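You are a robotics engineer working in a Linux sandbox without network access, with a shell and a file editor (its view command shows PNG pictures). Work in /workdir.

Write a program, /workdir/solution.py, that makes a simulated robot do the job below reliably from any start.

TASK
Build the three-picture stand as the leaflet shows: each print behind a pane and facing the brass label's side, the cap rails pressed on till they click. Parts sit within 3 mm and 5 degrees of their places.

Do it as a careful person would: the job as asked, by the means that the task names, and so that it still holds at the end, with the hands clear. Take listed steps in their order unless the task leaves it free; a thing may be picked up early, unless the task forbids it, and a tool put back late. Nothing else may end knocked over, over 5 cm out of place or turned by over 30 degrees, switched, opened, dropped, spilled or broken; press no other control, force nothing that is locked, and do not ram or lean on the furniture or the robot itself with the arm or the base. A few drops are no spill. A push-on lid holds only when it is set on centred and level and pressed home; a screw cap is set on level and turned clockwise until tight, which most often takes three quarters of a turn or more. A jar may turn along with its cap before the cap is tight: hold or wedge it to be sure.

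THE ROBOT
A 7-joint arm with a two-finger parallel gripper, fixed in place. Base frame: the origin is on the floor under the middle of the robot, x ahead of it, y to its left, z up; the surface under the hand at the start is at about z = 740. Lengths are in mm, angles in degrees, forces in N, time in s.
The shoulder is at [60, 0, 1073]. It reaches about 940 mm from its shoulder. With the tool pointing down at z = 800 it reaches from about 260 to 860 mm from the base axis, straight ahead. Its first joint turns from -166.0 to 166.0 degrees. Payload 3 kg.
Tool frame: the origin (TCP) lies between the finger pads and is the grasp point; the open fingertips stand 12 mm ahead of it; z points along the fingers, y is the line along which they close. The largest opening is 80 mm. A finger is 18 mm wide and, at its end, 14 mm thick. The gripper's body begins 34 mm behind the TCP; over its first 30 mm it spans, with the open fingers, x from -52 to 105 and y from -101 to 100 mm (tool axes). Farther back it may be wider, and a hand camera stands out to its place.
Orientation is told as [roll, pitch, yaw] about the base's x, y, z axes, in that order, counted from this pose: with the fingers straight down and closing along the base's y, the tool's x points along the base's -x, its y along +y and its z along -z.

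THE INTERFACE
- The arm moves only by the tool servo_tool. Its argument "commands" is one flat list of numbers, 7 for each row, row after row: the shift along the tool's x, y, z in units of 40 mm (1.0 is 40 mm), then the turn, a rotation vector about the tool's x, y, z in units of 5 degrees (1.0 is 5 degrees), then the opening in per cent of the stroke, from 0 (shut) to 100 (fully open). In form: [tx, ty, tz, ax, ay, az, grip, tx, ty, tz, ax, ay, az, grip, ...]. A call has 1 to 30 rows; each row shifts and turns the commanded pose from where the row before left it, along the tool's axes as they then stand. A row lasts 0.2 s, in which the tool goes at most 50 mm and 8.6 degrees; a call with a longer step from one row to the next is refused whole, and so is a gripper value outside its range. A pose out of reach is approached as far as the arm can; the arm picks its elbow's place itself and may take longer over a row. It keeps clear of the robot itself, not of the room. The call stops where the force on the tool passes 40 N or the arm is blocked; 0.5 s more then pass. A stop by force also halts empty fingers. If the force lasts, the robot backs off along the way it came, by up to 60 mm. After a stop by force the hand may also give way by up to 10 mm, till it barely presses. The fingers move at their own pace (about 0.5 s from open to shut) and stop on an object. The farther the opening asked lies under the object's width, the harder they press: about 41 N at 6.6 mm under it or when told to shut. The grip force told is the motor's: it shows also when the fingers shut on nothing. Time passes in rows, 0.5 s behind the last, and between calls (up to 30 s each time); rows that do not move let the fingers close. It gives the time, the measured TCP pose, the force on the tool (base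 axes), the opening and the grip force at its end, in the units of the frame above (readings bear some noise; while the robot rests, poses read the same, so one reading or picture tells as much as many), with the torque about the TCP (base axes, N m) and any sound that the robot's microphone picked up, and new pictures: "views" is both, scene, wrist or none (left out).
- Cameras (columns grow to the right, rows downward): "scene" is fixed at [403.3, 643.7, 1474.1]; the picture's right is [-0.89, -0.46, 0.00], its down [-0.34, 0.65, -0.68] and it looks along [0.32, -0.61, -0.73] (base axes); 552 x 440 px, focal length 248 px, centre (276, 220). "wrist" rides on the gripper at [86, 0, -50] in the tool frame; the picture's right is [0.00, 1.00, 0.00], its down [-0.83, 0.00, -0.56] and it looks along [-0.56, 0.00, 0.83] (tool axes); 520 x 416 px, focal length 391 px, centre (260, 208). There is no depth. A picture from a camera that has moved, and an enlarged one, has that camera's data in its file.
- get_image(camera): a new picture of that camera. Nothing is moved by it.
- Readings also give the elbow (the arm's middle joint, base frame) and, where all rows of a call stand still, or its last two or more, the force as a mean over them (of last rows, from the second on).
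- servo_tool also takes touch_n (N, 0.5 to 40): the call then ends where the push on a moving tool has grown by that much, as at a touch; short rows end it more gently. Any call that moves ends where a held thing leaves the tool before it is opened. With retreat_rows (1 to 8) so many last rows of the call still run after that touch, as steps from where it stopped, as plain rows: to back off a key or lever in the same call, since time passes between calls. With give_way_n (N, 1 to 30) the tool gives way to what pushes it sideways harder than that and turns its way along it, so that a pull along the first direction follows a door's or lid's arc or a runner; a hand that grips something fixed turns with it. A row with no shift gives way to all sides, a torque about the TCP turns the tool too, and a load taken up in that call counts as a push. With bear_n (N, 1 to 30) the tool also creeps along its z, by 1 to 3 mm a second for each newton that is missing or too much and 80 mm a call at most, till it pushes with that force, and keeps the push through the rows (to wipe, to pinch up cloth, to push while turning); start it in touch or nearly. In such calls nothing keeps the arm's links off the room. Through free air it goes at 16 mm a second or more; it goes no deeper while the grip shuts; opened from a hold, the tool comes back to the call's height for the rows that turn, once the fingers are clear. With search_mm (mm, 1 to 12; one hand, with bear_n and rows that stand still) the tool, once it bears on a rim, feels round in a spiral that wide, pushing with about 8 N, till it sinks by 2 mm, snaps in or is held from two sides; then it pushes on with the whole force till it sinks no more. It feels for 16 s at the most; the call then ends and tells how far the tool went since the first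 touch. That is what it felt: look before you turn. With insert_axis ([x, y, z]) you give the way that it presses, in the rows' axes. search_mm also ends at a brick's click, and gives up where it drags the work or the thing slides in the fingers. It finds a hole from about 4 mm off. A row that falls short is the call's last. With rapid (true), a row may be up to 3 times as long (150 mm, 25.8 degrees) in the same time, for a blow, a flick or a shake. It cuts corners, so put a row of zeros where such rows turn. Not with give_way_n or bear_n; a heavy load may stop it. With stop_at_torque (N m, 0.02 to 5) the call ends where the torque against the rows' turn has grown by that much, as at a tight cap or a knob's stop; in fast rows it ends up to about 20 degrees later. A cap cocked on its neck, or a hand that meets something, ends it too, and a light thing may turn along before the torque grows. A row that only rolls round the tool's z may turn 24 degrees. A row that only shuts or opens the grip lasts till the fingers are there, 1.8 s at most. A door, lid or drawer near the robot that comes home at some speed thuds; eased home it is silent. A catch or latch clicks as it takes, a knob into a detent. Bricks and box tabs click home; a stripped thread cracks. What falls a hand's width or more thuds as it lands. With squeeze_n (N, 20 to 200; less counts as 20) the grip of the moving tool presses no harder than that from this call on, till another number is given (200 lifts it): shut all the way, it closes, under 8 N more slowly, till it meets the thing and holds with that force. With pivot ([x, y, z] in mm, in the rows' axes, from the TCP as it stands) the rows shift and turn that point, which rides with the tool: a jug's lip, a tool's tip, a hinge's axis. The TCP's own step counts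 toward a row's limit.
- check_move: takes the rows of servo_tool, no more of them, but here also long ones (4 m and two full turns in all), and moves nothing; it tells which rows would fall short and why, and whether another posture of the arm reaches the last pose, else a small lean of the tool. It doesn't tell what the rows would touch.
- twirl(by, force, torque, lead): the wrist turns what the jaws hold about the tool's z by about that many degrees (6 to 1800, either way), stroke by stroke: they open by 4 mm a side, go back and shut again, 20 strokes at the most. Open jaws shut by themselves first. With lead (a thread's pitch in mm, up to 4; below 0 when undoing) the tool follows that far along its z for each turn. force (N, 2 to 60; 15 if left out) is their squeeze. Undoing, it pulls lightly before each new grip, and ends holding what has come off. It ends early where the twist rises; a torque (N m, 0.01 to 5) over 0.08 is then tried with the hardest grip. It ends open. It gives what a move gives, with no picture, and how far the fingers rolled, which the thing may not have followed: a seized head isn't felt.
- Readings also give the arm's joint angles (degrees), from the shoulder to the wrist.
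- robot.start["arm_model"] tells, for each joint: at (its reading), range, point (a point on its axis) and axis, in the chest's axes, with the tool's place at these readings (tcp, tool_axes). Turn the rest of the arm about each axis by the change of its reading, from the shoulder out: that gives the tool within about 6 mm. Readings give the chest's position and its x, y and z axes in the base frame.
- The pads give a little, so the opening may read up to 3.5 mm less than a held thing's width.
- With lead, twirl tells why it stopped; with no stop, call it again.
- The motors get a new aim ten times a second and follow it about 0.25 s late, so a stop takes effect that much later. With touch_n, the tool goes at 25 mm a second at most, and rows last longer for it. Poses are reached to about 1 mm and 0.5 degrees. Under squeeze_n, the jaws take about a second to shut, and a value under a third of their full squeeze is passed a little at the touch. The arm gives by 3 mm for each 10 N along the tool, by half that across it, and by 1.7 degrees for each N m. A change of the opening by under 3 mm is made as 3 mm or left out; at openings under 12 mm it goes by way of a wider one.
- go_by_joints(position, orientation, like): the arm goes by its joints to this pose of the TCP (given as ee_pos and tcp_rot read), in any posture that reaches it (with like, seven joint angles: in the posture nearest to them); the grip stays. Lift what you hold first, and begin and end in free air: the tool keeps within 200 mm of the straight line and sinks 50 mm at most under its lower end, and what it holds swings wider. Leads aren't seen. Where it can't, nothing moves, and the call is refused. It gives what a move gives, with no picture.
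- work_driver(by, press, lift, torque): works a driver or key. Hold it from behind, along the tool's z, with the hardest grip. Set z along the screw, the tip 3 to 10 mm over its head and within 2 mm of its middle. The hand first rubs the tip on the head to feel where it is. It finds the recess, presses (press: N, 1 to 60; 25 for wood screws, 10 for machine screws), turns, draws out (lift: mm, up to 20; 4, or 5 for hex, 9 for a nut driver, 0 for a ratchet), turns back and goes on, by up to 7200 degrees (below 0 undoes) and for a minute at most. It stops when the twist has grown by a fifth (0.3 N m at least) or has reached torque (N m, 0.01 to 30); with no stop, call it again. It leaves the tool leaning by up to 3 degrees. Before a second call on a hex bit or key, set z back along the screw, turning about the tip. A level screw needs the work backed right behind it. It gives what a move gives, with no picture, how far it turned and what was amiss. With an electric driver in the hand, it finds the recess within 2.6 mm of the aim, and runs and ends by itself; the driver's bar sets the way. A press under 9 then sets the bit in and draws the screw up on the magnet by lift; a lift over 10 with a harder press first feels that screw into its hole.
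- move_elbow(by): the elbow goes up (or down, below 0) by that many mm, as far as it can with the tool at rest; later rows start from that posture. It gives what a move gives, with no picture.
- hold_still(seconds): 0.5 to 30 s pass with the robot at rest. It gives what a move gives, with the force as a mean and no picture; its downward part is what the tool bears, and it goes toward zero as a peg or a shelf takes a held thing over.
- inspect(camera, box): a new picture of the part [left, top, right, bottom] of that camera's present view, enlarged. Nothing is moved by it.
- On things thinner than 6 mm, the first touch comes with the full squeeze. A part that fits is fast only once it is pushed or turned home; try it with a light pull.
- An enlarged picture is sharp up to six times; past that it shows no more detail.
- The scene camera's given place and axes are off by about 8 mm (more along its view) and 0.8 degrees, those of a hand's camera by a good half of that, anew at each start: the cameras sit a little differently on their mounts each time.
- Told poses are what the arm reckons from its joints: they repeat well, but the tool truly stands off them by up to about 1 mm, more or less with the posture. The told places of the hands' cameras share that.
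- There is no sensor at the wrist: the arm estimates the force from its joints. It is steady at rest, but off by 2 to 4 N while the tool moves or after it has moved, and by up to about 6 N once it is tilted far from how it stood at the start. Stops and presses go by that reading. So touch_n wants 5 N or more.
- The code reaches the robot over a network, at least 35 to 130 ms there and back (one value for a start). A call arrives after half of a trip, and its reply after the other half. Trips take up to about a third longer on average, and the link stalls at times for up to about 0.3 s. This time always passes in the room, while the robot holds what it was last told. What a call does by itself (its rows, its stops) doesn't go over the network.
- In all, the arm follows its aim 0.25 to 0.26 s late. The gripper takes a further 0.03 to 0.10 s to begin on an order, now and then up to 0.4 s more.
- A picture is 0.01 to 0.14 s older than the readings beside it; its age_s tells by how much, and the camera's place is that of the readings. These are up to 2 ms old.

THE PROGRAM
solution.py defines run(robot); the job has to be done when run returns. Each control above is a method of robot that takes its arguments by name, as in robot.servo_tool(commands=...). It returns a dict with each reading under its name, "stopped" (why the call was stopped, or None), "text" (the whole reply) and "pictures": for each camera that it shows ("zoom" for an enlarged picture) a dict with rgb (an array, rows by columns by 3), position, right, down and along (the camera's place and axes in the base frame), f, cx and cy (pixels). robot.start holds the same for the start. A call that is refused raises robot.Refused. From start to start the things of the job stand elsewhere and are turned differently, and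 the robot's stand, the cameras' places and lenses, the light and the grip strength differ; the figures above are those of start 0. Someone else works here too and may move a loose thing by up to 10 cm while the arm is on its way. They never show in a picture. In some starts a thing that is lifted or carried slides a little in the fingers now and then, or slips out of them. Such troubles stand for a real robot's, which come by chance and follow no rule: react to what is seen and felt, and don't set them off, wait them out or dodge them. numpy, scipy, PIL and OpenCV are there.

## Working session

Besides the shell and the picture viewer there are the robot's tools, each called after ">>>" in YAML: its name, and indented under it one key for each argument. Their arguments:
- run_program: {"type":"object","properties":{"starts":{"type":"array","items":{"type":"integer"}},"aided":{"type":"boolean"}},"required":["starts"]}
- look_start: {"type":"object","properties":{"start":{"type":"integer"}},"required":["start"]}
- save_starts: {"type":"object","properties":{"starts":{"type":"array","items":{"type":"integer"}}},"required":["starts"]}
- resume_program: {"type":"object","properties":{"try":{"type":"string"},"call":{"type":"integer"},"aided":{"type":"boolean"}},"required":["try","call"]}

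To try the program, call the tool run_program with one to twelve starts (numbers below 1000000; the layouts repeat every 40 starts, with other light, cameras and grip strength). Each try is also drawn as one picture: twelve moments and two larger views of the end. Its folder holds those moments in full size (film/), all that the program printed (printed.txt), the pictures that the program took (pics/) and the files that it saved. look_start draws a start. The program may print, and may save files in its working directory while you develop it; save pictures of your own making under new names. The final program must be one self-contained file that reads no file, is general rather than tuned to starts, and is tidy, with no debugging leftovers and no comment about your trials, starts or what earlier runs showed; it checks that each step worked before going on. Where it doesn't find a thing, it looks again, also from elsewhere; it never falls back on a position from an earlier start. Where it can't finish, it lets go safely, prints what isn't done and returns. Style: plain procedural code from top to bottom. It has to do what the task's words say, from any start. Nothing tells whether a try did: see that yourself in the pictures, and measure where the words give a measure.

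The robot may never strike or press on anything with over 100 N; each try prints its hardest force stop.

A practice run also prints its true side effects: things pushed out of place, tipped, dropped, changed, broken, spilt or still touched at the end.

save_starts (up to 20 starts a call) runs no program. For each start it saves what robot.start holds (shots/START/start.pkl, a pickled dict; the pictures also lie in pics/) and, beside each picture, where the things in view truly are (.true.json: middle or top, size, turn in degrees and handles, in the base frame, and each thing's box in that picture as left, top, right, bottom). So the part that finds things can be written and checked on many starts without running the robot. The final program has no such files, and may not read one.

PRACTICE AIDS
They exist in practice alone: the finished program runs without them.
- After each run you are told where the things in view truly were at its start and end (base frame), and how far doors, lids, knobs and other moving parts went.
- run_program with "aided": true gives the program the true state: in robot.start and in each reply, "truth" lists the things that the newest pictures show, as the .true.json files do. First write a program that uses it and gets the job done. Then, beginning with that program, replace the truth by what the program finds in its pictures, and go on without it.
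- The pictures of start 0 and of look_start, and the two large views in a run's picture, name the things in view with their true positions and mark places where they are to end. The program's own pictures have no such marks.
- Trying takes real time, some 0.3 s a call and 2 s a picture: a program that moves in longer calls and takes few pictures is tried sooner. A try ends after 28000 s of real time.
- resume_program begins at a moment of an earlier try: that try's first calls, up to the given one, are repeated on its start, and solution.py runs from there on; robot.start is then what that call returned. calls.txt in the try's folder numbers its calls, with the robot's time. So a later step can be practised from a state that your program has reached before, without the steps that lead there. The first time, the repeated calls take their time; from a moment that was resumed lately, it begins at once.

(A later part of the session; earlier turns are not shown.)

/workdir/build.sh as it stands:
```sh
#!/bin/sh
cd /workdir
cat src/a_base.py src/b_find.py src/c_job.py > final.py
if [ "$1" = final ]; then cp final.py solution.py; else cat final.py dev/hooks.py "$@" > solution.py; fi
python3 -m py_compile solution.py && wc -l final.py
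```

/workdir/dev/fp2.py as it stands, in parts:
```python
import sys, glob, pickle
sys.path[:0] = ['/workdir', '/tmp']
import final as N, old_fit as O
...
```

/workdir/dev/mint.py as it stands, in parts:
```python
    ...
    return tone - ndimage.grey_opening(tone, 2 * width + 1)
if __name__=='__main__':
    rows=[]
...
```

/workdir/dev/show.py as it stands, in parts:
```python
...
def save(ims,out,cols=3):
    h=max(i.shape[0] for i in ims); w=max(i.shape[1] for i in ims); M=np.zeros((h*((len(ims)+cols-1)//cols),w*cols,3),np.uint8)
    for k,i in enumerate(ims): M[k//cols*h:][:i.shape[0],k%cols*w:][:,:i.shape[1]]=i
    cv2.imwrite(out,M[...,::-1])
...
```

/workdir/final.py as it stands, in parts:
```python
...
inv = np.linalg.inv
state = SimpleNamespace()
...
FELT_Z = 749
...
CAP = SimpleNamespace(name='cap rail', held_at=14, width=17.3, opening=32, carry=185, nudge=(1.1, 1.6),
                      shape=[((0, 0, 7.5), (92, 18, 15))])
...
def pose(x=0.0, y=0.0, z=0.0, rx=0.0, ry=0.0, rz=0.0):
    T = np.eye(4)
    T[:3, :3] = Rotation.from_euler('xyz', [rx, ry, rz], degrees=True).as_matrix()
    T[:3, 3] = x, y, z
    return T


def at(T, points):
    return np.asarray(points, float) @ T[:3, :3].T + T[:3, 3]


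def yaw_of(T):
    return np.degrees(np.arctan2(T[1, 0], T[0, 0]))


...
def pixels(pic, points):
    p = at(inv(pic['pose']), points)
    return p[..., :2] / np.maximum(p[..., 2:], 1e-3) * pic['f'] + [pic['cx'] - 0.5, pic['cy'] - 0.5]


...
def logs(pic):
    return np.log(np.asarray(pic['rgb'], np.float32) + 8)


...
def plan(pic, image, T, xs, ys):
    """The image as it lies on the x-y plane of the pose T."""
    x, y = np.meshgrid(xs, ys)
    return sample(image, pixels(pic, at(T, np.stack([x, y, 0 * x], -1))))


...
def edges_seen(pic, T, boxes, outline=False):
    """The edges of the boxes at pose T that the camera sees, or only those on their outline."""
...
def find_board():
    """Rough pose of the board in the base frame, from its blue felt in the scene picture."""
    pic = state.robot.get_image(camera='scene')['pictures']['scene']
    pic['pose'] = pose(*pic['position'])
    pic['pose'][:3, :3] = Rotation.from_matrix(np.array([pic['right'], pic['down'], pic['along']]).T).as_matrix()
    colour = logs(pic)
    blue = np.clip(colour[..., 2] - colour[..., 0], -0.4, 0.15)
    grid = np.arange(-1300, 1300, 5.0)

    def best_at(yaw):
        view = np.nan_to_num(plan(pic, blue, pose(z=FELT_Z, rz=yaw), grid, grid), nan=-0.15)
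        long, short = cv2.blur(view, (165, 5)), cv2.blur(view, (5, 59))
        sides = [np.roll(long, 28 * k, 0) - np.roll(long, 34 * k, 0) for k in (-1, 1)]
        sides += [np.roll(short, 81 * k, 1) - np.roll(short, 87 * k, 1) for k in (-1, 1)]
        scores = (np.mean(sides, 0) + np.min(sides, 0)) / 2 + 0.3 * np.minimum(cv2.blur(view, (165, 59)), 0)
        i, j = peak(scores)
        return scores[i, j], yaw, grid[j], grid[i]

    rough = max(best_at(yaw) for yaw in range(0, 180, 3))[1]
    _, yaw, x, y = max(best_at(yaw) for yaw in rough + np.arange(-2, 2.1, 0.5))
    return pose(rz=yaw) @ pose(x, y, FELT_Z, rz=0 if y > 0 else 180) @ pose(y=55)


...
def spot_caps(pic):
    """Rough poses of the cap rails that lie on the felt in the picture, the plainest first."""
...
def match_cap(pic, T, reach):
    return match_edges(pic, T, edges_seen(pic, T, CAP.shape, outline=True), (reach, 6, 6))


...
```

View /tmp/m.png

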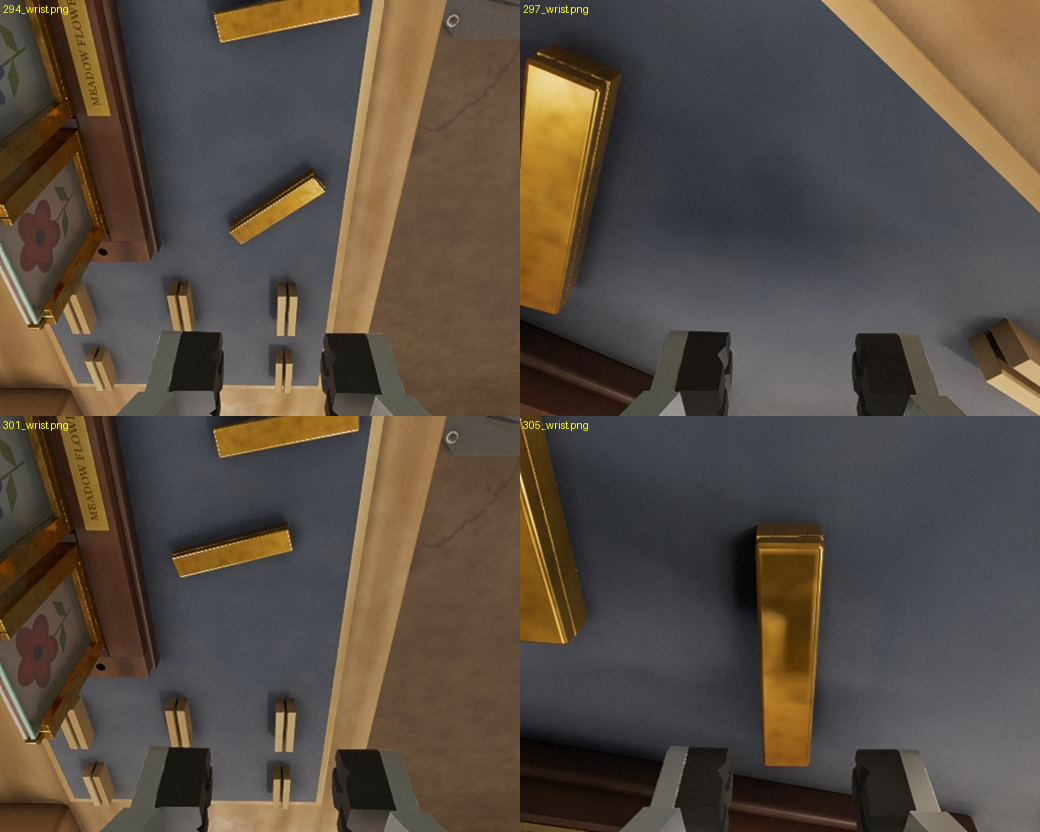

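```bash
cd /workdir && cat > dev/c247.py <<'E'
import sys, json, glob; sys.path.insert(0,'/workdir')
from final import *
from PIL import Image
np.set_printoptions(suppress=True, precision=2, linewidth=200)
B = pose(422.3, 542.3, 749, rz=-45)
def load(f):
    j = json.load(open(f.replace('.png', '.json')))
    P = pose(*j['position']); P[:3, :3] = Rotation.from_matrix(np.array([j['right'], j['down'], j['along']]).T).as_matrix()
    return dict(rgb=np.array(Image.open(f).convert('RGB')), pose=inv(B) @ P, f=j['f'], cx=j['cx'], cy=j['cy'])
fs = sorted(glob.glob('runs/120_start247/pics/3*_wrist.png'))
for far, near in zip(fs[::2], fs[1::2]):
    pic = load(far)
    caps = [(T, s) for T, s in (match_cap(pic, T, 8) for T in spot_caps(pic))]
    T, s = min(caps, key=lambda c: abs(c[0][0, 3] + 127))
    N, sn = match_cap(load(near), T, 15)
    print(far[-13:], T[:2, 3], round(yaw_of(T), 1), round(s, 2), '->', N[:2, 3], round(yaw_of(N), 1), round(sn, 2))
print((inv(B) @ pose(290, 508, 756))[:3, 3])
pic = load(fs[1]); im = cv2.resize(pic['rgb'], None, fx=2, fy=2, interpolation=cv2.INTER_CUBIC).copy()
for e in edges_seen(pic, N, CAP.shape, outline=True):
    a, b = (pixels(pic, at(N, e)) * 2 + .5).round().astype(int); cv2.line(im, tuple(map(int, a)), tuple(map(int, b)), (255, 0, 255), 1)
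Image.fromarray(im[150:780, 330:760]).save('/tmp/m.png')
E
python3 dev/c247.py; grep -h "match_edges" runs/11[0-9]_start*/log.txt runs/10[0-9]_start*/log.txt 2>/dev/null | wc -l; ls runs/*/d*_frame.pkl | wc -l
```

```text
301_wrist.png [ -66.87 -122.84] -75.2 0.63 -> [ -72.46 -110.19] -75.4 0.62
309_wrist.png [-174.32   64.04] -22.8 0.23 -> [-193.7    62.57] -14.2 0.0
316_wrist.png [-174.09   62.45] -21.5 0.22 -> [-193.43   60.55] -12.9 0.0
324_wrist.png [-174.15   63.69] -29.2 0.2 -> [-193.57   64.37] -20.6 0.0
331_wrist.png [-173.86   63.7 ] -29.3 0.2 -> [-193.28   64.42] -20.7 0.0
339_wrist.png [-174.4    63.85] -22.8 0.22 -> [-193.78   62.39] -14.2 0.0
346_wrist.png [-173.94   64.03] -22.8 0.22 -> [-193.32   62.56] -14.2 0.0
[ -69.3 -117.8    7. ]
1198
1100
```

View /tmp/m.png

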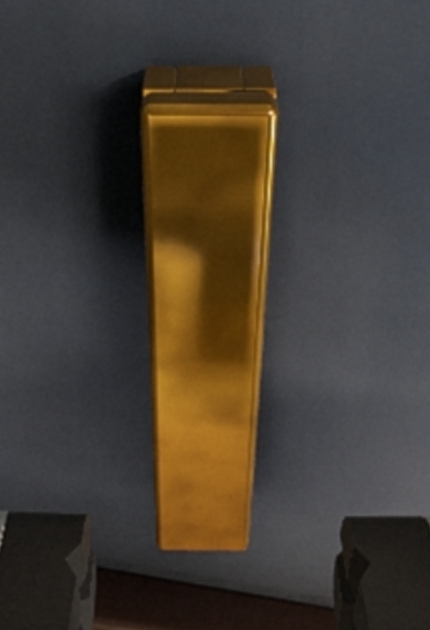

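```bash
cd /workdir && ./build.sh
```

```text
1067 final.py
```

>>> run_program:
  starts: [247,246,249]

```text
start 247: the program ran to its end; ended at 741 s after 468 calls; force stops 0; side effects: none; picture: runs/121_start247/film.png
truly, at the start (base frame, mm): grooved gilt frame middle [648.0, 394.0, 808.0], turned -45.0 degrees; red flower print middle [197.0, 692.0, 799.0], turned -45.0 degrees; acrylic pane middle [197.0, 847.0, 799.0], turned -45.0 degrees; grooved gilt frame middle [571.0, 316.0, 808.0], turned -45.0 degrees; blue flower print middle [119.0, 614.0, 799.0], turned -45.0 degrees; acrylic pane middle [119.0, 770.0, 799.0], turned -45.0 degrees; grooved gilt frame middle [493.0, 238.0, 808.0], turned -45.0 degrees; yellow flower print middle [275.0, 770.0, 799.0], turned -45.0 degrees; acrylic pane middle [41.0, 692.0, 799.0], turned -45.0 degrees; brass pillar middle [705.0, 295.0, 810.0], turned -45.0 degrees; brass pillar middle [634.0, 224.0, 810.0], turned -45.0 degrees; cap rail middle [218.0, 533.0, 756.0], turned 84.0 degrees; cap rail middle [324.0, 421.0, 756.0], turned -125.0 degrees; cap rail middle [408.0, 351.0, 756.0], turned -43.0 degrees; mantel job board middle [383.0, 503.0, 754.0], turned -45.0 degrees; walnut plinth middle [422.0, 542.0, 764.0], turned -45.0 degrees
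truly, at the end (base frame, mm): grooved gilt frame middle [350.0, 615.0, 824.0], turned -45.0 degrees; red flower print middle [352.0, 617.0, 832.0], turned -45.0 degrees; acrylic pane middle [492.0, 469.0, 832.0], turned -45.0 degrees; grooved gilt frame middle [422.0, 543.0, 824.0], turned -45.0 degrees; blue flower print middle [424.0, 545.0, 832.0], turned -45.0 degrees; acrylic pane middle [349.0, 613.0, 832.0], turned -45.0 degrees; grooved gilt frame middle [494.0, 471.0, 824.0], turned -45.0 degrees; yellow flower print middle [495.0, 472.0, 832.0], turned -45.0 degrees; acrylic pane middle [421.0, 541.0, 832.0], turned -45.0 degrees; brass pillar middle [542.0, 422.0, 826.0], turned -45.0 degrees; brass pillar middle [302.0, 663.0, 826.0], turned -45.0 degrees; cap rail middle [350.0, 615.0, 883.0], turned 135.0 degrees; cap rail middle [422.0, 543.0, 883.0], turned -45.0 degrees; cap rail middle [494.0, 471.0, 883.0], turned -45.0 degrees; mantel job board middle [383.0, 504.0, 754.0], turned -45.0 degrees; walnut plinth middle [422.0, 543.0, 764.0], turned -45.0 degrees
The stand is built.
J [  20  -15  -45   48  -45    7 -135] [134  82  58 158  66  86 102]
t267 sheet ['heard: thud', 'stopped in row 15: the held thing left the tool; the command']
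   LOST at [-32.8 -14.9 240.   -0.    0.4   0.3]
t267 sheet seat False

start 246: the program ran to its end; ended at 557 s after 337 calls; force stops 0; side effects: none; picture: runs/121_start246/film.png
truly, at the start (base frame, mm): grooved gilt frame middle [380.0, 637.0, 808.0], turned 0.0 degrees; red flower print middle [-150.0, 528.0, 799.0], turned 0.0 degrees; acrylic pane middle [-260.0, 638.0, 799.0], turned 0.0 degrees; grooved gilt frame middle [380.0, 527.0, 808.0], turned 0.0 degrees; blue flower print middle [-150.0, 418.0, 799.0], turned 0.0 degrees; acrylic pane middle [-260.0, 528.0, 799.0], turned 0.0 degrees; grooved gilt frame middle [380.0, 417.0, 808.0], turned 0.0 degrees; yellow flower print middle [-150.0, 638.0, 799.0], turned 0.0 degrees; acrylic pane middle [-260.0, 418.0, 799.0], turned 0.0 degrees; brass pillar middle [490.0, 607.0, 810.0], turned 0.0 degrees; brass pillar middle [490.0, 507.0, 810.0], turned 0.0 degrees; cap rail middle [-10.0, 437.0, 756.0], turned 4.0 degrees; cap rail middle [104.0, 450.0, 756.0], turned -178.0 degrees; cap rail middle [240.0, 437.0, 756.0], turned 2.0 degrees; mantel job board middle [115.0, 527.0, 754.0], turned 0.0 degrees; walnut plinth middle [115.0, 582.0, 764.0], turned 0.0 degrees
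truly, at the end (base frame, mm): grooved gilt frame middle [14.0, 582.0, 824.0], turned 0.0 degrees; red flower print middle [14.0, 585.0, 832.0], turned 0.0 degrees; acrylic pane middle [217.0, 579.0, 832.0], turned 0.0 degrees; grooved gilt frame middle [115.0, 582.0, 824.0], turned 0.0 degrees; blue flower print middle [115.0, 585.0, 832.0], turned 0.0 degrees; acrylic pane middle [14.0, 580.0, 832.0], turned 0.0 degrees; grooved gilt frame middle [217.0, 582.0, 824.0], turned 0.0 degrees; yellow flower print middle [217.0, 585.0, 832.0], turned 0.0 degrees; acrylic pane middle [115.0, 580.0, 832.0], turned 0.0 degrees; brass pillar middle [285.0, 582.0, 826.0], turned 0.0 degrees; brass pillar middle [-55.0, 582.0, 826.0], turned 0.0 degrees; cap rail middle [14.0, 582.0, 883.0], turned 0.0 degrees; cap rail middle [115.0, 582.0, 883.0], turned -180.0 degrees; cap rail middle [217.0, 582.0, 883.0], turned 0.0 degrees; mantel job board middle [115.0, 527.0, 754.0], turned 0.0 degrees; walnut plinth middle [115.0, 582.0, 764.0], turned 0.0 degrees
The stand is built.
J [   5  -16    6   75  -87   15 -130] [ 95  82 114 156  16  95  91]
t239 sheet ['out of reach, approached as far as the arm can: row 15 (row ']

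start 249: the program ran to its end; ended at 17 s after 18 calls; force stops 5, the hardest at 78 N; side effects: none; picture: runs/121_start249/film.png
truly, at the start (base frame, mm): grooved gilt frame middle [648.0, 394.0, 808.0], turned -45.0 degrees; red flower print middle [197.0, 692.0, 799.0], turned -45.0 degrees; acrylic pane middle [197.0, 847.0, 799.0], turned -45.0 degrees; grooved gilt frame middle [571.0, 316.0, 808.0], turned -45.0 degrees; blue flower print middle [119.0, 614.0, 799.0], turned -45.0 degrees; acrylic pane middle [119.0, 770.0, 799.0], turned -45.0 degrees; grooved gilt frame middle [493.0, 238.0, 808.0], turned -45.0 degrees; yellow flower print middle [275.0, 770.0, 799.0], turned -45.0 degrees; acrylic pane middle [41.0, 692.0, 799.0], turned -45.0 degrees; brass pillar middle [705.0, 295.0, 810.0], turned -45.0 degrees; brass pillar middle [634.0, 224.0, 810.0], turned -45.0 degrees; cap rail middle [231.0, 528.0, 756.0], turned -41.0 degrees; cap rail middle [320.0, 440.0, 756.0], turned -48.0 degrees; cap rail middle [408.0, 351.0, 756.0], turned -43.0 degrees
truly, at the end (base frame, mm): grooved gilt frame middle [648.0, 394.0, 808.0], turned -45.0 degrees; red flower print middle [197.0, 692.0, 799.0], turned -45.0 degrees; acrylic pane middle [197.0, 847.0, 799.0], turned -45.0 degrees; grooved gilt frame middle [571.0, 316.0, 808.0], turned -45.0 degrees; blue flower print middle [119.0, 614.0, 799.0], turned -45.0 degrees; acrylic pane middle [119.0, 770.0, 799.0], turned -45.0 degrees; grooved gilt frame middle [493.0, 238.0, 808.0], turned -45.0 degrees; yellow flower print middle [275.0, 770.0, 799.0], turned -45.0 degrees; acrylic pane middle [41.0, 692.0, 799.0], turned -45.0 degrees; brass pillar middle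 [705.0, 295.0, 810.0], turned -45.0 degrees; brass pillar middle [634.0, 224.0, 810.0], turned -45.0 degrees; cap rail middle [231.0, 528.0, 756.0], turned -41.0 degrees; cap rail middle [320.0, 440.0, 756.0], turned -48.0 degrees; cap rail middle [408.0, 351.0, 756.0], turned -43.0 degrees
Stopped: the plinth was not found. Not done: frames, prints and panes, cap rails, pillars.
J [  1  -6  -3 121  -3  60  -9] [  1  -5  -3 122  -1  64  -3]
t3 plinth ['stopped in row 5: the force on the tool passed its limit at ']
t6 plinth ['stopped in row 3: the force on the tool passed its limit at ']
t10 plinth ['stopped in row 3: the force on the tool passed its limit at ']
t13 plinth ['stopped in row 3: the force on the tool passed its limit at ']
t17 plinth ['stopped in row 3: the force on the tool passed its limit at ']
```

```bash
cd /workdir && cat runs/121_start249/log.txt | cut -c1-250; cat runs/121_start249/calls.txt; ls runs/121_start249/pics; python3 -c "
import numpy as np
np.set_printoptions(suppress=True,linewidth=200,precision=1)
print(np.load('runs/121_start249/joints.npy'))"; head -20 runs/120_start249/calls.txt
```

```text
[0 #1] >> measure_plinth
[0 #2]       !! ['stopped in row 5: the force on the tool passed its limit at 78 N (the readings are from af']
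[4 #6]       !! ['stopped in row 3: the force on the tool passed its limit at 40 N (the readings are from af']
[8 #10]       !! ['stopped in row 3: the force on the tool passed its limit at 40 N (the readings are from af']
[11 #14]       !! ['stopped in row 3: the force on the tool passed its limit at 40 N (the readings are from af']
[14 #18]       !! ['stopped in row 3: the force on the tool passed its limit at 41 N (the readings are from af']
1 0.1 s get_image
2 2.9 s servo_tool
3 3.9 s servo_tool
4 4.0 s get_image
5 4.1 s get_image
6 6.5 s servo_tool
7 7.5 s servo_tool
8 7.6 s get_image
9 7.7 s get_image
10 10.0 s servo_tool
11 11.0 s servo_tool
12 11.1 s get_image
13 11.2 s get_image
14 13.4 s servo_tool
15 14.4 s servo_tool
16 14.6 s get_image
17 14.7 s get_image
18 17.1 s servo_tool
000_scene.json
000_scene.png
000_wrist.json
000_wrist.png
001_scene.json
001_scene.png
004_wrist.json
004_wrist.png
005_scene.json
005_scene.png
008_wrist.json
008_wrist.png
009_scene.json
009_scene.png
012_wrist.json
012_wrist.png
013_scene.json
013_scene.png
016_wrist.json
016_wrist.png
017_scene.json
017_scene.png
[[  2.9   0.6  -5.5  -3.  121.5  -1.7  63.2  -7.3]
 [  3.9   0.6  -5.3  -3.2 121.1  -1.2  64.   -8.7]
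 [  6.5   0.6  -5.3  -3.  121.5  -1.7  62.6  -7. ]
 [  7.5   0.6  -5.3  -3.  121.5  -1.6  62.6  -7.1]
 [ 10.    0.6  -5.3  -2.9 121.8  -1.9  61.4  -5.7]
 [ 11.    0.6  -5.3  -2.9 121.7  -1.9  61.5  -5.9]
 [ 13.4   0.6  -5.2  -2.8 121.9  -2.3  60.5  -4.2]
 [ 14.4   0.6  -5.2  -2.8 121.9  -2.3  60.6  -4.3]
 [ 17.1   0.6  -5.   -2.7 122.   -3.1  60.1  -2.9]]
1 0.1 s get_image
2 3.1 s servo_tool
3 4.1 s servo_tool
4 4.2 s get_image
5 4.4 s get_image
6 7.0 s servo_tool
7 8.0 s servo_tool
8 8.1 s get_image
9 8.2 s get_image
10 10.8 s servo_tool
11 11.8 s servo_tool
12 11.9 s get_image
13 12.0 s get_image
14 17.1 s servo_tool
15 18.1 s servo_tool
16 18.2 s get_image
17 19.9 s servo_tool
18 20.9 s servo_tool
19 21.0 s get_image
20 23.6 s servo_tool
```

View /workdir/runs/121_start249/film.png

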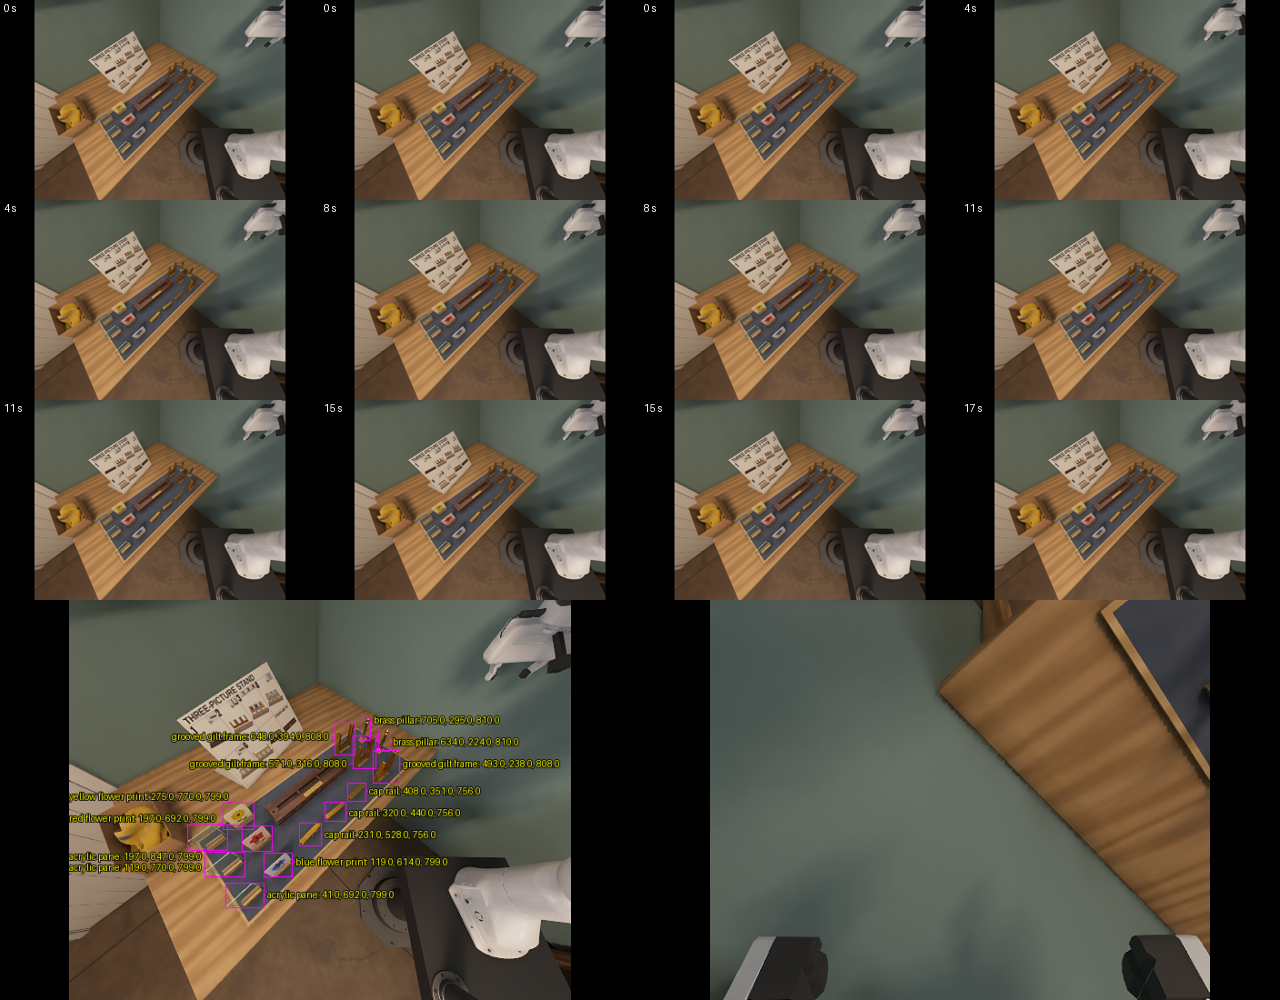

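```bash
cd /workdir && cat > dev/st.py <<'E'
import sys, json, glob, re; sys.path.insert(0,'/workdir')
from final import *
from PIL import Image
np.set_printoptions(suppress=True, precision=0, linewidth=200)
M = pose(86, 0, -50, -34.15, 0, 90)
def cam(f):
    j = json.load(open(f)); P = pose(*j['position']); P[:3, :3] = Rotation.from_matrix(np.array([j['right'], j['down'], j['along']]).T).as_matrix(); return P, j
class R:
    def get_image(s, camera):
        j = json.load(open(s.f + '.json')); return dict(pictures=dict(scene=dict(j, rgb=np.array(Image.open(s.f + '.png').convert('RGB')))))
state.robot = R()
for d in sys.argv[1:]:
    state.robot.f = d + '/pics/001_scene'
    B = find_board()
    T = cam(d + '/pics/000_wrist.json')[0] @ inv(M)
    L = inv(B) @ T
    first = open(d + '/calls.txt').read().split('\n')[:6]
    print(d, 'board', B[:2, 3], round(yaw_of(B)), 'tool', T[:3, 3], round(yaw_of(T)), 'in board', L[:3, 3], round(yaw_of(L)), T[2,2].round(2), [l.split()[-1][:3] for l in first], first[1])
E
python3 dev/st.py runs/120_start* runs/121_start249 runs/*_start230 runs/*_start209 runs/*_start9 runs/*_start89 runs/*_start129; grep -v "^ " runs/121_start247/log.txt | grep -n "frame\|cap" | tail -5; grep -A22 ">> close_frame -102" runs/121_start247/log.txt | cut -c1-200
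```

```text
runs/120_start242 board [392. 428.] -45 tool [ 382.  134. 1028.] 180 in board [ 198. -217.  279.] -136 -1.0 ['get', 'ser', 'ser', 'get', 'ser', 'ser'] 2 3.8 s servo_tool
runs/120_start243 board [346. 467.] -45 tool [ 343.  344. 1087.] 180 in board [ 85. -89. 338.] -135 -1.0 ['get', 'ser', 'ser', 'get', 'ser', 'ser'] 2 3.5 s servo_tool
runs/120_start244 board [484. 414.] -45 tool [ 388.  405. 1011.] -180 in board [-62. -74. 262.] -135 -1.0 ['get', 'ser', 'ser', 'get', 'ser', 'ser'] 2 3.8 s servo_tool
runs/120_start245 board [491. 534.] -45 tool [ 238.  431. 1074.] 180 in board [-106. -252.  325.] -135 -1.0 ['get', 'ser', 'ser', 'get', 'ser', 'ser'] 2 3.5 s servo_tool
runs/120_start246 board [110. 577.] 1 tool [ -25.  417. 1080.] 180 in board [-137. -158.  331.] 179 -1.0 ['get', 'ser', 'ser', 'get', 'ser', 'ser'] 2 4.9 s servo_tool
runs/120_start247 board [414. 541.] -45 tool [ 356.  336. 1068.] 180 in board [ 104. -186.  319.] -135 -1.0 ['get', 'ser', 'ser', 'get', 'ser', 'ser'] 2 3.5 s servo_tool
runs/120_start248 board [414. 527.] -45 tool [ 242.  369. 1043.] -180 in board [ -10. -233.  294.] -135 -1.0 ['get', 'ser', 'ser', 'get', 'ser', 'ser'] 2 3.6 s servo_tool
runs/120_start249 board [1097. -145.] -44 tool [ 495.   15. 1106.] 180 in board [-546. -298.  357.] -137 -1.0 ['get', 'ser', 'ser', 'get', 'get', 'ser'] 2 3.1 s servo_tool
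runs/120_start250 board [392. 505.] -45 tool [ 513.  -72. 1044.] -180 in board [ 491. -327.  295.] -135 -1.0 ['get', 'ser', 'ser', 'get', 'ser', 'ser'] 2 5.1 s servo_tool
runs/120_start251 board [383. 519.] -44 tool [ 143.  431. 1032.] -180 in board [-111. -231.  283.] -136 -1.0 ['get', 'ser', 'ser', 'get', 'ser', 'ser'] 2 3.8 s servo_tool
runs/120_start252 board [453. 452.] -46 tool [ 326.  360. 1085.] -180 in board [ -22. -155.  336.] -134 -1.0 ['get', 'ser', 'ser', 'get', 'ser', 'ser'] 2 3.6 s servo_tool
runs/120_start253 board [498. 464.] -45 tool [ 309.  396. 1019.] 180 in board [ -87. -180.  270.] -136 -1.0 ['get', 'ser', 'ser', 'get', 'ser', 'ser'] 2 3.7 s servo_tool
runs/121_start249 board [1097. -145.] -44 tool [ 495.   15. 1106.] 180 in board [-546. -298.  357.] -137 -1.0 ['get', 'ser', 'ser', 'get', 'get', 'ser'] 2 2.9 s servo_tool
runs/110_start230 board [502. 467.] -45 tool [ 397.  -61. 1060.] -180 in board [ 299. -448.  311.] -135 -1.0 ['get', 'ser', 'ser', 'get', 'ser', 'ser'] 2 4.8 s servo_tool
runs/062_start209 board [418. 544.] -46 tool [ 341.  443. 1044.] 180 in board [  18. -126.  295.] -135 -1.0 ['get', 'ser', 'ser', 'get', 'ser', 'ser'] 2 3.1 s servo_tool
runs/108_start209 board [418. 544.] -46 tool [ 341.  443. 1044.] 180 in board [  18. -126.  295.] -135 -1.0 ['get', 'ser', 'ser', 'get', 'ser', 'ser'] 2 3.9 s servo_tool
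141:[612 #383]    take cap rail [ 125.  -144.8   14.    -0.     0.     2.1] -> True tool [ 125.5 -144.8   39.    -0.1    0.1    2.4] F [ 1.4  1.1 -2.2] w 17.4
143:[620 #388]    lower cap rail [102.   0. 140.  -0.   0.   0.] 53 -> 0.70 tool [101.6   0.6 140.7  -0.    0.1   0.3] F [2.1 0.1 4.5] w 17.4
146:[622 #389]    seat cap rail [102.   0. 140.  -0.   0.   0.] 8 2 -> True 
148:[630 #395]    stands cap rail 102 141 -> True 
149:[630 #395]    close_frame 102 -> None 
[522 #322] >> close_frame -102
[528 #326]    match_edges [-138.6 -149.9    0.     0.     0.   -45. ] -> ([-138.4 -151.     0.     0.     0.   -51. ], 0.58) 
[528 #326]    match_edges [-187.3    3.6    0.     0.     0.   -75. ] -> ([-188.9   11.3    0.     0.     0.   -83.3], 0.32) 
[528 #326]    match_edges [-250.7   71.6    0.     0.     0.   -50. ] -> ([-250.1   80.2    0.     0.     0.   -44. ], 0.13) 
[528 #326]    match_edges [-183.7   72.4    0.     0.     0.   -35. ] -> ([-181.2   71.5    0.     0.     0.   -29.1], 0.18) 
[528 #326]    match_edges [  12.9 -147.4    0.     0.     0.   -85. ] -> ([  15.9 -154.6    0.     0.     0.   -80.1], 0.37) 
[532 #329]    match_edges [-138.4 -151.     0.     0.     0.   -51. ] -> ([-138.5 -150.6    0.     0.     0.   -51.1], 0.59) 
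[538 #333]    take cap rail [-138.5 -150.6   14.    -0.    -0.   -51.1] -> True tool [-138.5 -150.2   38.9    0.2    0.1  -51.3] F [ 2.1 -1.1 -0.7] w 17.4
[546 #336]    feel_down [-102.    0.  137.   -0.    0.    0.] 7 -> 5.60 tool [-102.8    0.5  142.6    0.3   -0.1   -0.2] F [0.8 1.3 0. ] w 17.0
[546 #336]    lower cap rail [-102.    0.  140.   -0.    0.    0.] 53 -> 2.60 tool [-102.8    0.5  142.6    0.3   -0.1   -0.2] F [0.8 1.3 0. ] w 17.0
[546 #337]       !! ['heard: snap']
[549 #337]    press_home -> True tool [-103.     2.   141.4    0.1    0.    -0.2] F [ 1.6 -1.3  1.7] w 17.0
[549 #337]    seat cap rail [-102.    0.  140.   -0.    0.    0.] 8 2 -> True 
[557 #342]    feel_down [-102.     0.   147.5   -0.     0.     0. ] 12 -> 6.20 tool [-103.9    3.5  153.7    0.5   -0.2   -0.2] F [2.  1.5 0.2] w 0.0
[557 #343]    stands cap rail -102 141 -> True 
[557 #343]    close_frame -102 -> None 
[557 #343] >> close_frame 0
[562 #347]    match_edges [  19.5 -150.1    0.     0.     0.   -75. ] -> ([  16.4 -154.7    0.     0.     0.   -79.4], 0.63) 
[562 #347]    match_edges [ 115.  -144.5    0.     0.     0.     5. ] -> ([ 124.6 -144.8    0.     0.     0.     1.3], 0.34) 
[567 #350]    match_edges [  16.4 -154.7    0.     0.     0.   -79.4] -> ([  15.9 -154.6    0.     0.     0.   -79.5], 0.59) 
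[574 #356]    take cap rail [  15.9 -154.6   14.    -0.     0.   -79.5] -> True tool [  16.2 -154.3   38.9   -0.1   -0.2  -79.8] F [ 2.8  1.1 -1.4] w 17.4
[583 #360]    feel_down [  0.   0. 137.  -0.   0.   0.] 7 -> 5.70 tool [ -0.1   1.  142.7  -0.2   0.   -0. ] F [ 2.4  0.6 -0.3] w 17.0
[583 #360]    lower cap rail [  0.   0. 140.  -0.   0.   0.] 53 -> 2.70 tool [ -0.1   1.  142.7  -0.2   0.   -0. ] F [ 2.4  0.6 -0.3] w 17.0Traceback (most recent call last):
  File "/workdir/dev/st.py", line 14, in <module>
    B = find_board()
  File "/workdir/final.py", line 303, in find_board
    pic = state.robot.get_image(camera='scene')['pictures']['scene']
          ~~~~~~~~~~~~~~~~~~~~~^^^^^^^^^^^^^^^^
  File "/workdir/dev/st.py", line 10, in get_image
    j = json.load(open(s.f + '.json')); return dict(pictures=dict(scene=dict(j, rgb=np.array(Image.open(s.f + '.png').convert('RGB')))))
                  ~~~~^^^^^^^^^^^^^^^
FileNotFoundError: [Errno 2] No such file or directory: 'runs/015_start9/pics/001_scene.json'
```

```bash
cd /workdir && cat > dev/c247.py <<'E'
import sys, json, glob, pickle; sys.path.insert(0,'/workdir')
from final import *
from PIL import Image
np.set_printoptions(suppress=True, precision=2, linewidth=200)
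d = pickle.load(open(sorted(glob.glob('runs/121_start247/d*_frame.pkl'))[0], 'rb'))
B, M = d['board'], inv(pose(86, 0, -50, -34.15, 0, 90)) @ d['mount']
def load(f):
    j = json.load(open(f.replace('.png', '.json')))
    P = pose(*j['position']); P[:3, :3] = Rotation.from_matrix(np.array([j['right'], j['down'], j['along']]).T).as_matrix()
    return dict(rgb=np.array(Image.open(f).convert('RGB')), pose=inv(B) @ P @ M, f=j['f'], cx=j['cx'], cy=j['cy'])
fs = sorted(glob.glob('runs/120_start247/pics/3*_wrist.png'))
for far, near in zip(fs[::2], fs[1::2]):
    pic = load(far)
    caps = [(T, s) for T, s in (match_cap(pic, T, 8) for T in spot_caps(pic)) if s > 0.47]
    T, s = min(caps, key=lambda c: abs(c[0][0, 3] + 127))
    N, sn = match_cap(load(near), T, 15)
    print(far[-13:], T[:2, 3], round(yaw_of(T), 1), round(s, 2), '->', N[:2, 3], round(yaw_of(N), 1), round(sn, 2))
print((inv(B) @ pose(290, 508, 756))[:3, 3])
pic = load(fs[-1]); im = cv2.resize(pic['rgb'], None, fx=2, fy=2, interpolation=cv2.INTER_CUBIC).copy()
for e in edges_seen(pic, N, CAP.shape, outline=True):
    a, b = (pixels(pic, at(N, e)) * 2 + .5).round().astype(int); cv2.line(im, tuple(map(int, a)), tuple(map(int, b)), (255, 0, 255), 1)
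Image.fromarray(im[150:780, 330:760]).save('/tmp/m.png')
E
python3 dev/c247.py; cat dev/board.py | head -40; ls shots | wc -l; ls runs/*/pics/000_scene.png | sed 's/.*start\([0-9]*\).*/\1/' | sort -un | wc -l; nproc; ls runs/120_start246/pics/000*; cat runs/120_start246/pics/000_scene.json
```

```text
301_wrist.png [ -67.91 -116.99] -74.6 0.64 -> [ -70.19 -108.13] -75.0 0.62
309_wrist.png [ -67.91 -116.99] -74.7 0.63 -> [ -70.27 -107.79] -75.0 0.61
316_wrist.png [ -67.92 -116.95] -74.9 0.64 -> [ -70.15 -108.07] -74.9 0.61
324_wrist.png [ -67.92 -116.95] -74.6 0.64 -> [ -70.06 -107.84] -74.8 0.6
331_wrist.png [ -67.91 -116.99] -74.6 0.64 -> [ -70.11 -107.9 ] -75.0 0.61
339_wrist.png [ -68.07 -116.99] -74.5 0.6 -> [ -70.42 -107.94] -75.1 0.62
346_wrist.png [ -68.11 -116.84] -74.5 0.62 -> [ -70.21 -107.93] -74.7 0.61
[ -69.79 -118.22    6.6 ]
def logs(rgb):
    return np.log(np.asarray(rgb, np.float32) + 8.0)
def sample(img, xy):
    xy = np.asarray(xy, np.float32)
    return cv2.remap(img, xy[..., 0], xy[..., 1], cv2.INTER_LINEAR, borderMode=cv2.BORDER_CONSTANT, borderValue=[np.nan]*4)
def find_board(pic):
    L = logs(pic['rgb']); blue = np.clip(L[..., 2] - L[..., 0], -0.4, 0.15)
    cell = 5.0
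    g = np.arange(-1300, 1300, cell)
    U, V = np.meshgrid(g, g)
    def score(yaw):
        P = np.stack([U, V, np.full_like(U, 749.0)], -1) @ Rz(yaw).T
        ok = (P - pic['position']) @ pic['along'] > 50
        im = sample(blue, project(pic, P)); im[~ok] = np.nan
        im = np.nan_to_num(im, nan=-0.15)
        long, short = cv2.blur(im, (165, 5)), cv2.blur(im, (5, 59))
        sides = [np.roll(long, 28*k, 0) - np.roll(long, 34*k, 0) for k in (-1, 1)]
        sides += [np.roll(short, 81*k, 1) - np.roll(short, 87*k, 1) for k in (-1, 1)]
        s = (np.mean(sides, 0) + np.min(sides, 0)) / 2 + 0.3*np.minimum(cv2.blur(im, (165, 59)), 0)
        i, j = np.unravel_index(np.argmax(s), s.shape)
        return float(s[i, j]), Rz(yaw) @ [g[j], g[i], 749.0], yaw
    best = max((score(y) for y in range(0, 180, 3)), key=lambda r: r[0])
    best = max((score(y) for y in best[2] + np.arange(-2, 2.1, 0.5)), key=lambda r: r[0])
    s, c, yaw = best
    if (Rz(yaw) @ [0, 1, 0]) @ c < 0: yaw -= 180
    return s, c, yaw
40
182
2
runs/120_start246/pics/000_scene.json
runs/120_start246/pics/000_scene.png
runs/120_start246/pics/000_wrist.json
runs/120_start246/pics/000_wrist.png
{"position": [217.9, 647.1, 1471.8], "right": [-0.8184, 0.5747, 0.0], "down": [0.5413, 0.7709, -0.3358], "along": [-0.193, -0.2748, -0.9419], "f": 261.7, "cx": 276.0, "cy": 220.0, "age_s": 0.134}
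```

View /tmp/m.png

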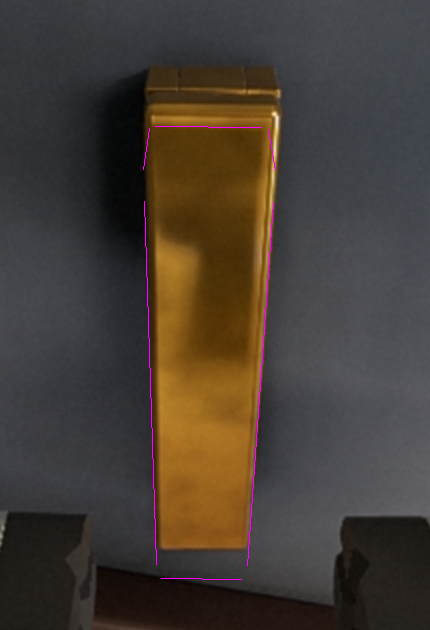

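```bash
cd /workdir && cat > dev/bd.py <<'E'
import sys, json, glob, re, pickle, os; sys.path.insert(0,'/workdir')
from final import *
from PIL import Image
from multiprocessing import Pool
cv2.setNumThreads(1)
np.set_printoptions(suppress=True, precision=2, linewidth=200)
def truth():
    out = {}
    for n in range(40):
        for f in glob.glob(f'shots/{n}/**/*.true.json', recursive=True):
            T = json.load(open(f)); T = T['things'] if isinstance(T, dict) else T
            fr = [t for t in T if 'frame' in t['name']]
            if len(fr) == 3:
                c = np.mean([t.get('centre', t.get('middle')) for t in fr], 0)
                out[n] = pose(c[0], c[1], 749, rz=fr[0]['yaw']) @ pose(-265, 55)
    return out
def pics():
    fs = {}
    for f in sorted(glob.glob('runs/*/pics/000_scene.png')):
        if re.search(r'runs/\d+_start\d+/', f): fs.setdefault(int(re.search(r'start(\d+)', f)[1]), f)
    for f in glob.glob('shots/*/pics/*scene.png'): fs.setdefault(int(f.split('/')[1]), f)
    return fs
def load(f):
    pic = dict(json.load(open(f.replace('.png', '.json'))), rgb=np.array(Image.open(f).convert('RGB')))
    pic['pose'] = pose(*pic['position'])
    pic['pose'][:3, :3] = Rotation.from_matrix(np.array([pic['right'], pic['down'], pic['along']]).T).as_matrix()
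    return pic
TR = truth()
def margins(job):
    n, f = job; pic = load(f); colour = logs(pic)
    mid = TR[n % 40] @ pose(y=-55)
    blue = np.clip(colour[..., 2] - colour[..., 0], -0.4, 0.15)
    grid = np.arange(-1300, 1300, 5.0); X, Y = np.meshgrid(grid, grid)
    near = (abs(X) < 250) & (abs(abs(Y) - 590) < 200)
    good, bad, badnear = [], [], []
    for yaw in range(0, 180, 3):
        view = np.nan_to_num(plan(pic, blue, pose(z=FELT_Z, rz=yaw), grid, grid), nan=-0.15)
        long, short = cv2.blur(view, (165, 5)), cv2.blur(view, (5, 59))
        sides = [np.roll(long, 28 * k, 0) - np.roll(long, 34 * k, 0) for k in (-1, 1)]
        sides += [np.roll(short, 81 * k, 1) - np.roll(short, 87 * k, 1) for k in (-1, 1)]
        s = (np.mean(sides, 0) + np.min(sides, 0)) / 2 + 0.3 * np.minimum(cv2.blur(view, (165, 59)), 0)
        c = at(pose(rz=-yaw), mid[:3, 3])
        ok = (np.hypot(X - c[0], Y - c[1]) < 70) & (abs((yaw - yaw_of(mid) + 90) % 180 - 90) < 7)
        if ok.any(): good.append(s[ok].max())
        bad.append(s[~ok].max()); badnear.append(s[~ok & near].max())
    d = colour[..., 2] - colour[..., 0]
    felt = np.nanmedian(plan(pic, d, mid, np.arange(-400, 400, 5.), np.arange(-140, 140, 5.)))
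    wood = np.nanmedian(plan(pic, d, mid, np.arange(-400, 400, 5.), np.arange(165, 185, 5.)))
    return n, max(good), max(bad), max(badnear), felt, wood
if __name__ == '__main__':
    print(len(TR), np.array([at(inv(T), [0, 0, 749])[:2] for T in TR.values()]).min(0), np.array([at(inv(T), [0, 0, 749])[:2] for T in TR.values()]).max(0))
    jobs = [j for j in sorted(pics().items()) if j[0] % 40 in TR]
    with Pool(2) as p: R = np.array(p.map(margins, jobs))
    print(len(R)); print(R[np.argsort(R[:, 1] - R[:, 2])[:14]]); print(R[np.argsort(R[:, 1] - R[:, 3])[:8]]); print(np.percentile(R, [0, 5, 50, 95, 100], axis=0))
E
time python3 dev/bd.py
```

```text
40 [-115.   -731.94] [  85.39 -581.79]
182
[[249.     0.06   0.07   0.03  -0.    -0.74]
 [ 80.     0.12   0.07   0.03  -0.09  -0.38]
 [ 97.     0.11   0.06   0.06   0.07  -0.67]
 [205.     0.16   0.11   0.11   0.15  -0.52]
 [ 31.     0.12   0.07   0.07   0.02  -0.25]
 [160.     0.13   0.07   0.06  -0.04  -0.58]
 [150.     0.15   0.09   0.09   0.09  -0.67]
 [230.     0.16   0.07   0.07   0.    -0.57]
 [120.     0.14   0.05   0.03  -0.09  -0.48]
 [ 96.     0.13   0.05   0.05  -0.05  -0.6 ]
 [ 29.     0.19   0.09   0.09   0.08  -0.7 ]
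 [145.     0.19   0.1    0.1    0.07  -0.73]
 [214.     0.21   0.11   0.11   0.08  -0.68]
 [ 35.     0.15   0.04   0.04  -0.03  -0.62]]
[[249.     0.06   0.07   0.03  -0.    -0.74]
 [ 97.     0.11   0.06   0.06   0.07  -0.67]
 [205.     0.16   0.11   0.11   0.15  -0.52]
 [ 31.     0.12   0.07   0.07   0.02  -0.25]
 [160.     0.13   0.07   0.06  -0.04  -0.58]
 [150.     0.15   0.09   0.09   0.09  -0.67]
 [ 80.     0.12   0.07   0.03  -0.09  -0.38]
 [230.     0.16   0.07   0.07   0.    -0.57]]
[[  0.     0.06   0.04   0.03  -0.09  -0.88]
 [  9.05   0.16   0.06   0.05  -0.03  -0.77]
 [127.5    0.3    0.12   0.12   0.09  -0.67]
 [243.95   0.41   0.16   0.16   0.22  -0.39]
 [253.     0.43   0.17   0.17   0.3   -0.22]]
real	1m41.172s
user	2m44.668s
sys	0m33.523s
```

```bash
cd /workdir && python3 - <<'E'
import re
def seq(d):
    L=[l.split() for l in open(d+'/calls.txt')]; t=0; out=[]
    for l in L: out.append((int(l[0]), float(l[1]), round(float(l[1])-t,1), l[3][:3])); t=float(l[1])
    return out
for d in ('runs/120_start246','runs/121_start246'):
    s=seq(d); line=''
    for n,t,dt,k in s:
        line+= f'{dt} ' if k=='ser' else f'[{k}#{n}] '
        if k in('ins',): line+='\n'
    print(d); print(line)
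E
```

```text
runs/120_start246
[get#1] 4.8 1.1 [get#4] 0.9 1.0 [get#7] 2.6 1.0 [get#10] 2.9 1.0 [get#13] 4.2 1.1 [get#16] 2.0 1.0 [get#19] 1.4 1.0 [get#22] 1.9 1.0 [get#25] 1.9 1.0 [get#28] [mov#29] 3.4 1.1 [ins#32] 
1.9 0.9 2.4 1.2 1.3 3.2 1.0 4.1 1.2 1.1 1.5 1.3 3.2 0.8 [mov#47] 2.2 1.0 [ins#50] 
2.1 2.4 1.3 1.2 3.4 1.1 0.8 0.8 4.1 1.2 1.0 1.5 1.2 3.1 0.8 [mov#66] 2.2 1.0 [ins#69] 
2.0 0.9 0.8 0.8 2.5 1.2 1.2 4.1 1.0 4.0 1.2 1.0 1.4 1.3 3.2 0.8 [mov#86] 4.5 1.0 [ins#89] 
3.9 0.8 0.9 2.4 1.2 1.3 3.3 1.1 6.6 1.8 1.7 1.0 3.4 1.0 [ins#104] 
[mov#105] 3.3 1.0 [ins#108] 
3.7 0.8 2.5 0.8 0.8 1.2 1.3 2.6 1.1 0.8 6.6 2.1 1.2 1.1 3.4 1.1 [ins#125] 
[mov#126] 2.2 1.0 [ins#129] 
3.7 0.8 2.4 0.9 0.8 0.8 0.8 1.2 1.3 3.6 1.0 0.9 6.6 2.1 1.2 1.0 3.4 1.1 [ins#148] 
[mov#149] 6.0 1.1 [ins#152] 
3.7 0.8 2.4 1.3 1.2 3.8 1.1 5.4 1.2 1.1 3.4 1.0 [ins#165] 
[mov#166] 3.1 1.0 [ins#169] 
3.8 0.8 0.8 2.4 0.9 1.2 1.2 3.1 1.0 5.4 1.2 1.1 3.4 1.0 [ins#184] 
[mov#185] 2.4 1.1 [ins#188] 
3.7 2.4 0.9 1.2 1.2 4.2 1.1 0.8 5.4 1.3 1.0 3.4 1.0 [ins#202] 
[mov#203] 3.5 1.0 [get#206] 3.2 1.1 [get#209] 0.9 0.8 0.9 0.8 2.4 1.3 1.2 2.5 1.0 0.8 3.7 3.0 1.2 1.0 0.9 1.6 3.0 0.8 [mov#228] 2.4 1.0 [get#231] 3.2 1.0 [get#234] 0.9 2.4 1.3 1.2 2.4 1.0 3.7 2.7 1.2 1.0 1.0 1.2 3.1 0.8 [mov#249] 2.4 1.1 [get#252] 3.1 1.0 [get#255] 0.9 2.4 1.3 1.2 2.4 1.0 3.6 2.8 1.6 1.1 0.8 1.2 3.1 0.8 [mov#270] 3.5 1.0 [ins#273] 
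3.8 0.9 2.6 1.2 1.2 4.9 1.0 0.8 0.9 0.8 3.6 1.3 1.2 1.0 1.2 1.3 3.1 0.8 2.6 2.2 0.8 1.3 1.2 2.4 1.2 1.3 2.4 1.6 1.2 0.9 [mov#304] 3.8 1.0 [ins#307] 
3.6 0.8 0.8 0.9 0.8 2.4 1.2 1.2 3.4 1.1 0.8 0.8 3.6 1.3 1.2 1.2 1.2 1.6 3.3 0.8 2.3 2.2 0.9 1.3 1.2 2.4 1.2 1.3 2.4 1.2 1.3 0.8 2.4 
runs/121_start246
[get#1] 4.7 1.0 [get#4] 0.9 1.0 [get#7] 2.7 1.0 [get#10] 2.8 1.0 [get#13] 4.2 1.1 [get#16] 2.1 1.0 [get#19] 1.5 1.0 [get#22] 1.9 1.0 [get#25] 1.8 1.1 [get#28] [mov#29] 3.5 1.0 [ins#32] 
2.1 0.8 2.5 0.8 1.2 1.2 3.2 1.1 4.0 1.2 1.0 1.6 1.3 3.2 0.8 [mov#48] 2.0 1.0 [ins#51] 
2.0 2.5 1.2 1.2 3.4 1.0 4.1 1.2 1.0 1.4 1.3 3.1 0.8 [mov#65] 2.3 1.0 [ins#68] 
2.0 2.5 1.2 1.4 4.1 1.0 4.0 1.3 1.0 1.4 1.3 3.0 0.8 [mov#82] 4.6 1.0 [ins#85] 
3.9 2.4 0.9 0.8 0.8 1.2 1.2 3.4 1.0 6.7 2.0 1.3 1.0 3.4 1.1 [ins#101] 
[mov#102] 2.6 1.0 [ins#105] 
3.7 0.9 2.4 1.2 1.2 2.6 1.1 0.8 6.6 2.1 1.3 1.0 3.4 1.0 [ins#120] 
[mov#121] 2.0 1.1 [ins#124] 
3.6 0.9 2.4 1.2 1.2 3.7 1.0 0.8 6.7 1.8 2.1 1.0 3.4 1.0 [ins#139] 
[mov#140] 6.0 1.0 [ins#143] 
3.7 0.8 0.9 2.4 0.8 1.2 1.3 3.8 1.0 0.8 0.9 5.4 1.3 1.0 3.4 1.0 [ins#160] 
[mov#161] 3.5 1.0 [ins#164] 
3.7 0.8 2.5 1.2 1.2 3.0 1.1 0.8 0.8 0.8 0.8 5.4 1.3 1.0 3.4 1.1 [ins#181] 
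[mov#182] 2.5 1.0 [ins#185] 
3.8 0.8 2.4 1.2 1.3 4.2 1.0 0.9 0.8 5.4 1.3 1.0 3.4 1.0 [ins#200] 
[mov#201] 3.5 1.0 [get#204] 3.3 1.0 [get#207] 1.0 0.8 2.4 1.3 1.2 2.6 1.0 0.9 0.8 0.9 3.6 3.0 1.5 1.0 0.8 1.3 2.9 0.8 [mov#226] 2.5 1.0 [get#229] 3.2 1.0 [get#232] 0.9 0.8 2.5 0.9 1.2 1.2 2.4 1.1 0.8 3.6 2.7 1.7 1.0 0.8 1.2 3.0 0.9 [mov#250] 2.5 1.0 [get#253] 3.1 1.1 [get#256] 1.1 0.8 2.4 1.3 1.2 2.4 1.0 3.7 2.8 1.2 1.0 1.0 1.2 3.0 0.8 [mov#272] 3.4 1.0 [ins#275] 
3.7 0.9 0.8 2.6 1.2 1.3 4.8 1.0 0.9 0.8 3.6 1.2 1.3 1.0 1.2 1.6 3.2 0.8 2.3 2.2 0.8 1.3 1.0 2.4 1.0 1.6 2.5 1.2 1.2 0.8 [mov#306] 4.0 1.1 [ins#309] 
3.6 0.8 2.5 1.2 1.2 3.2 1.1 3.6 1.4 1.2 1.0 1.3 1.2 3.2 0.8 2.2 2.2 0.9 1.2 1.2 2.4 1.3 1.2 2.4 1.3 1.0 0.8 2.4 
```

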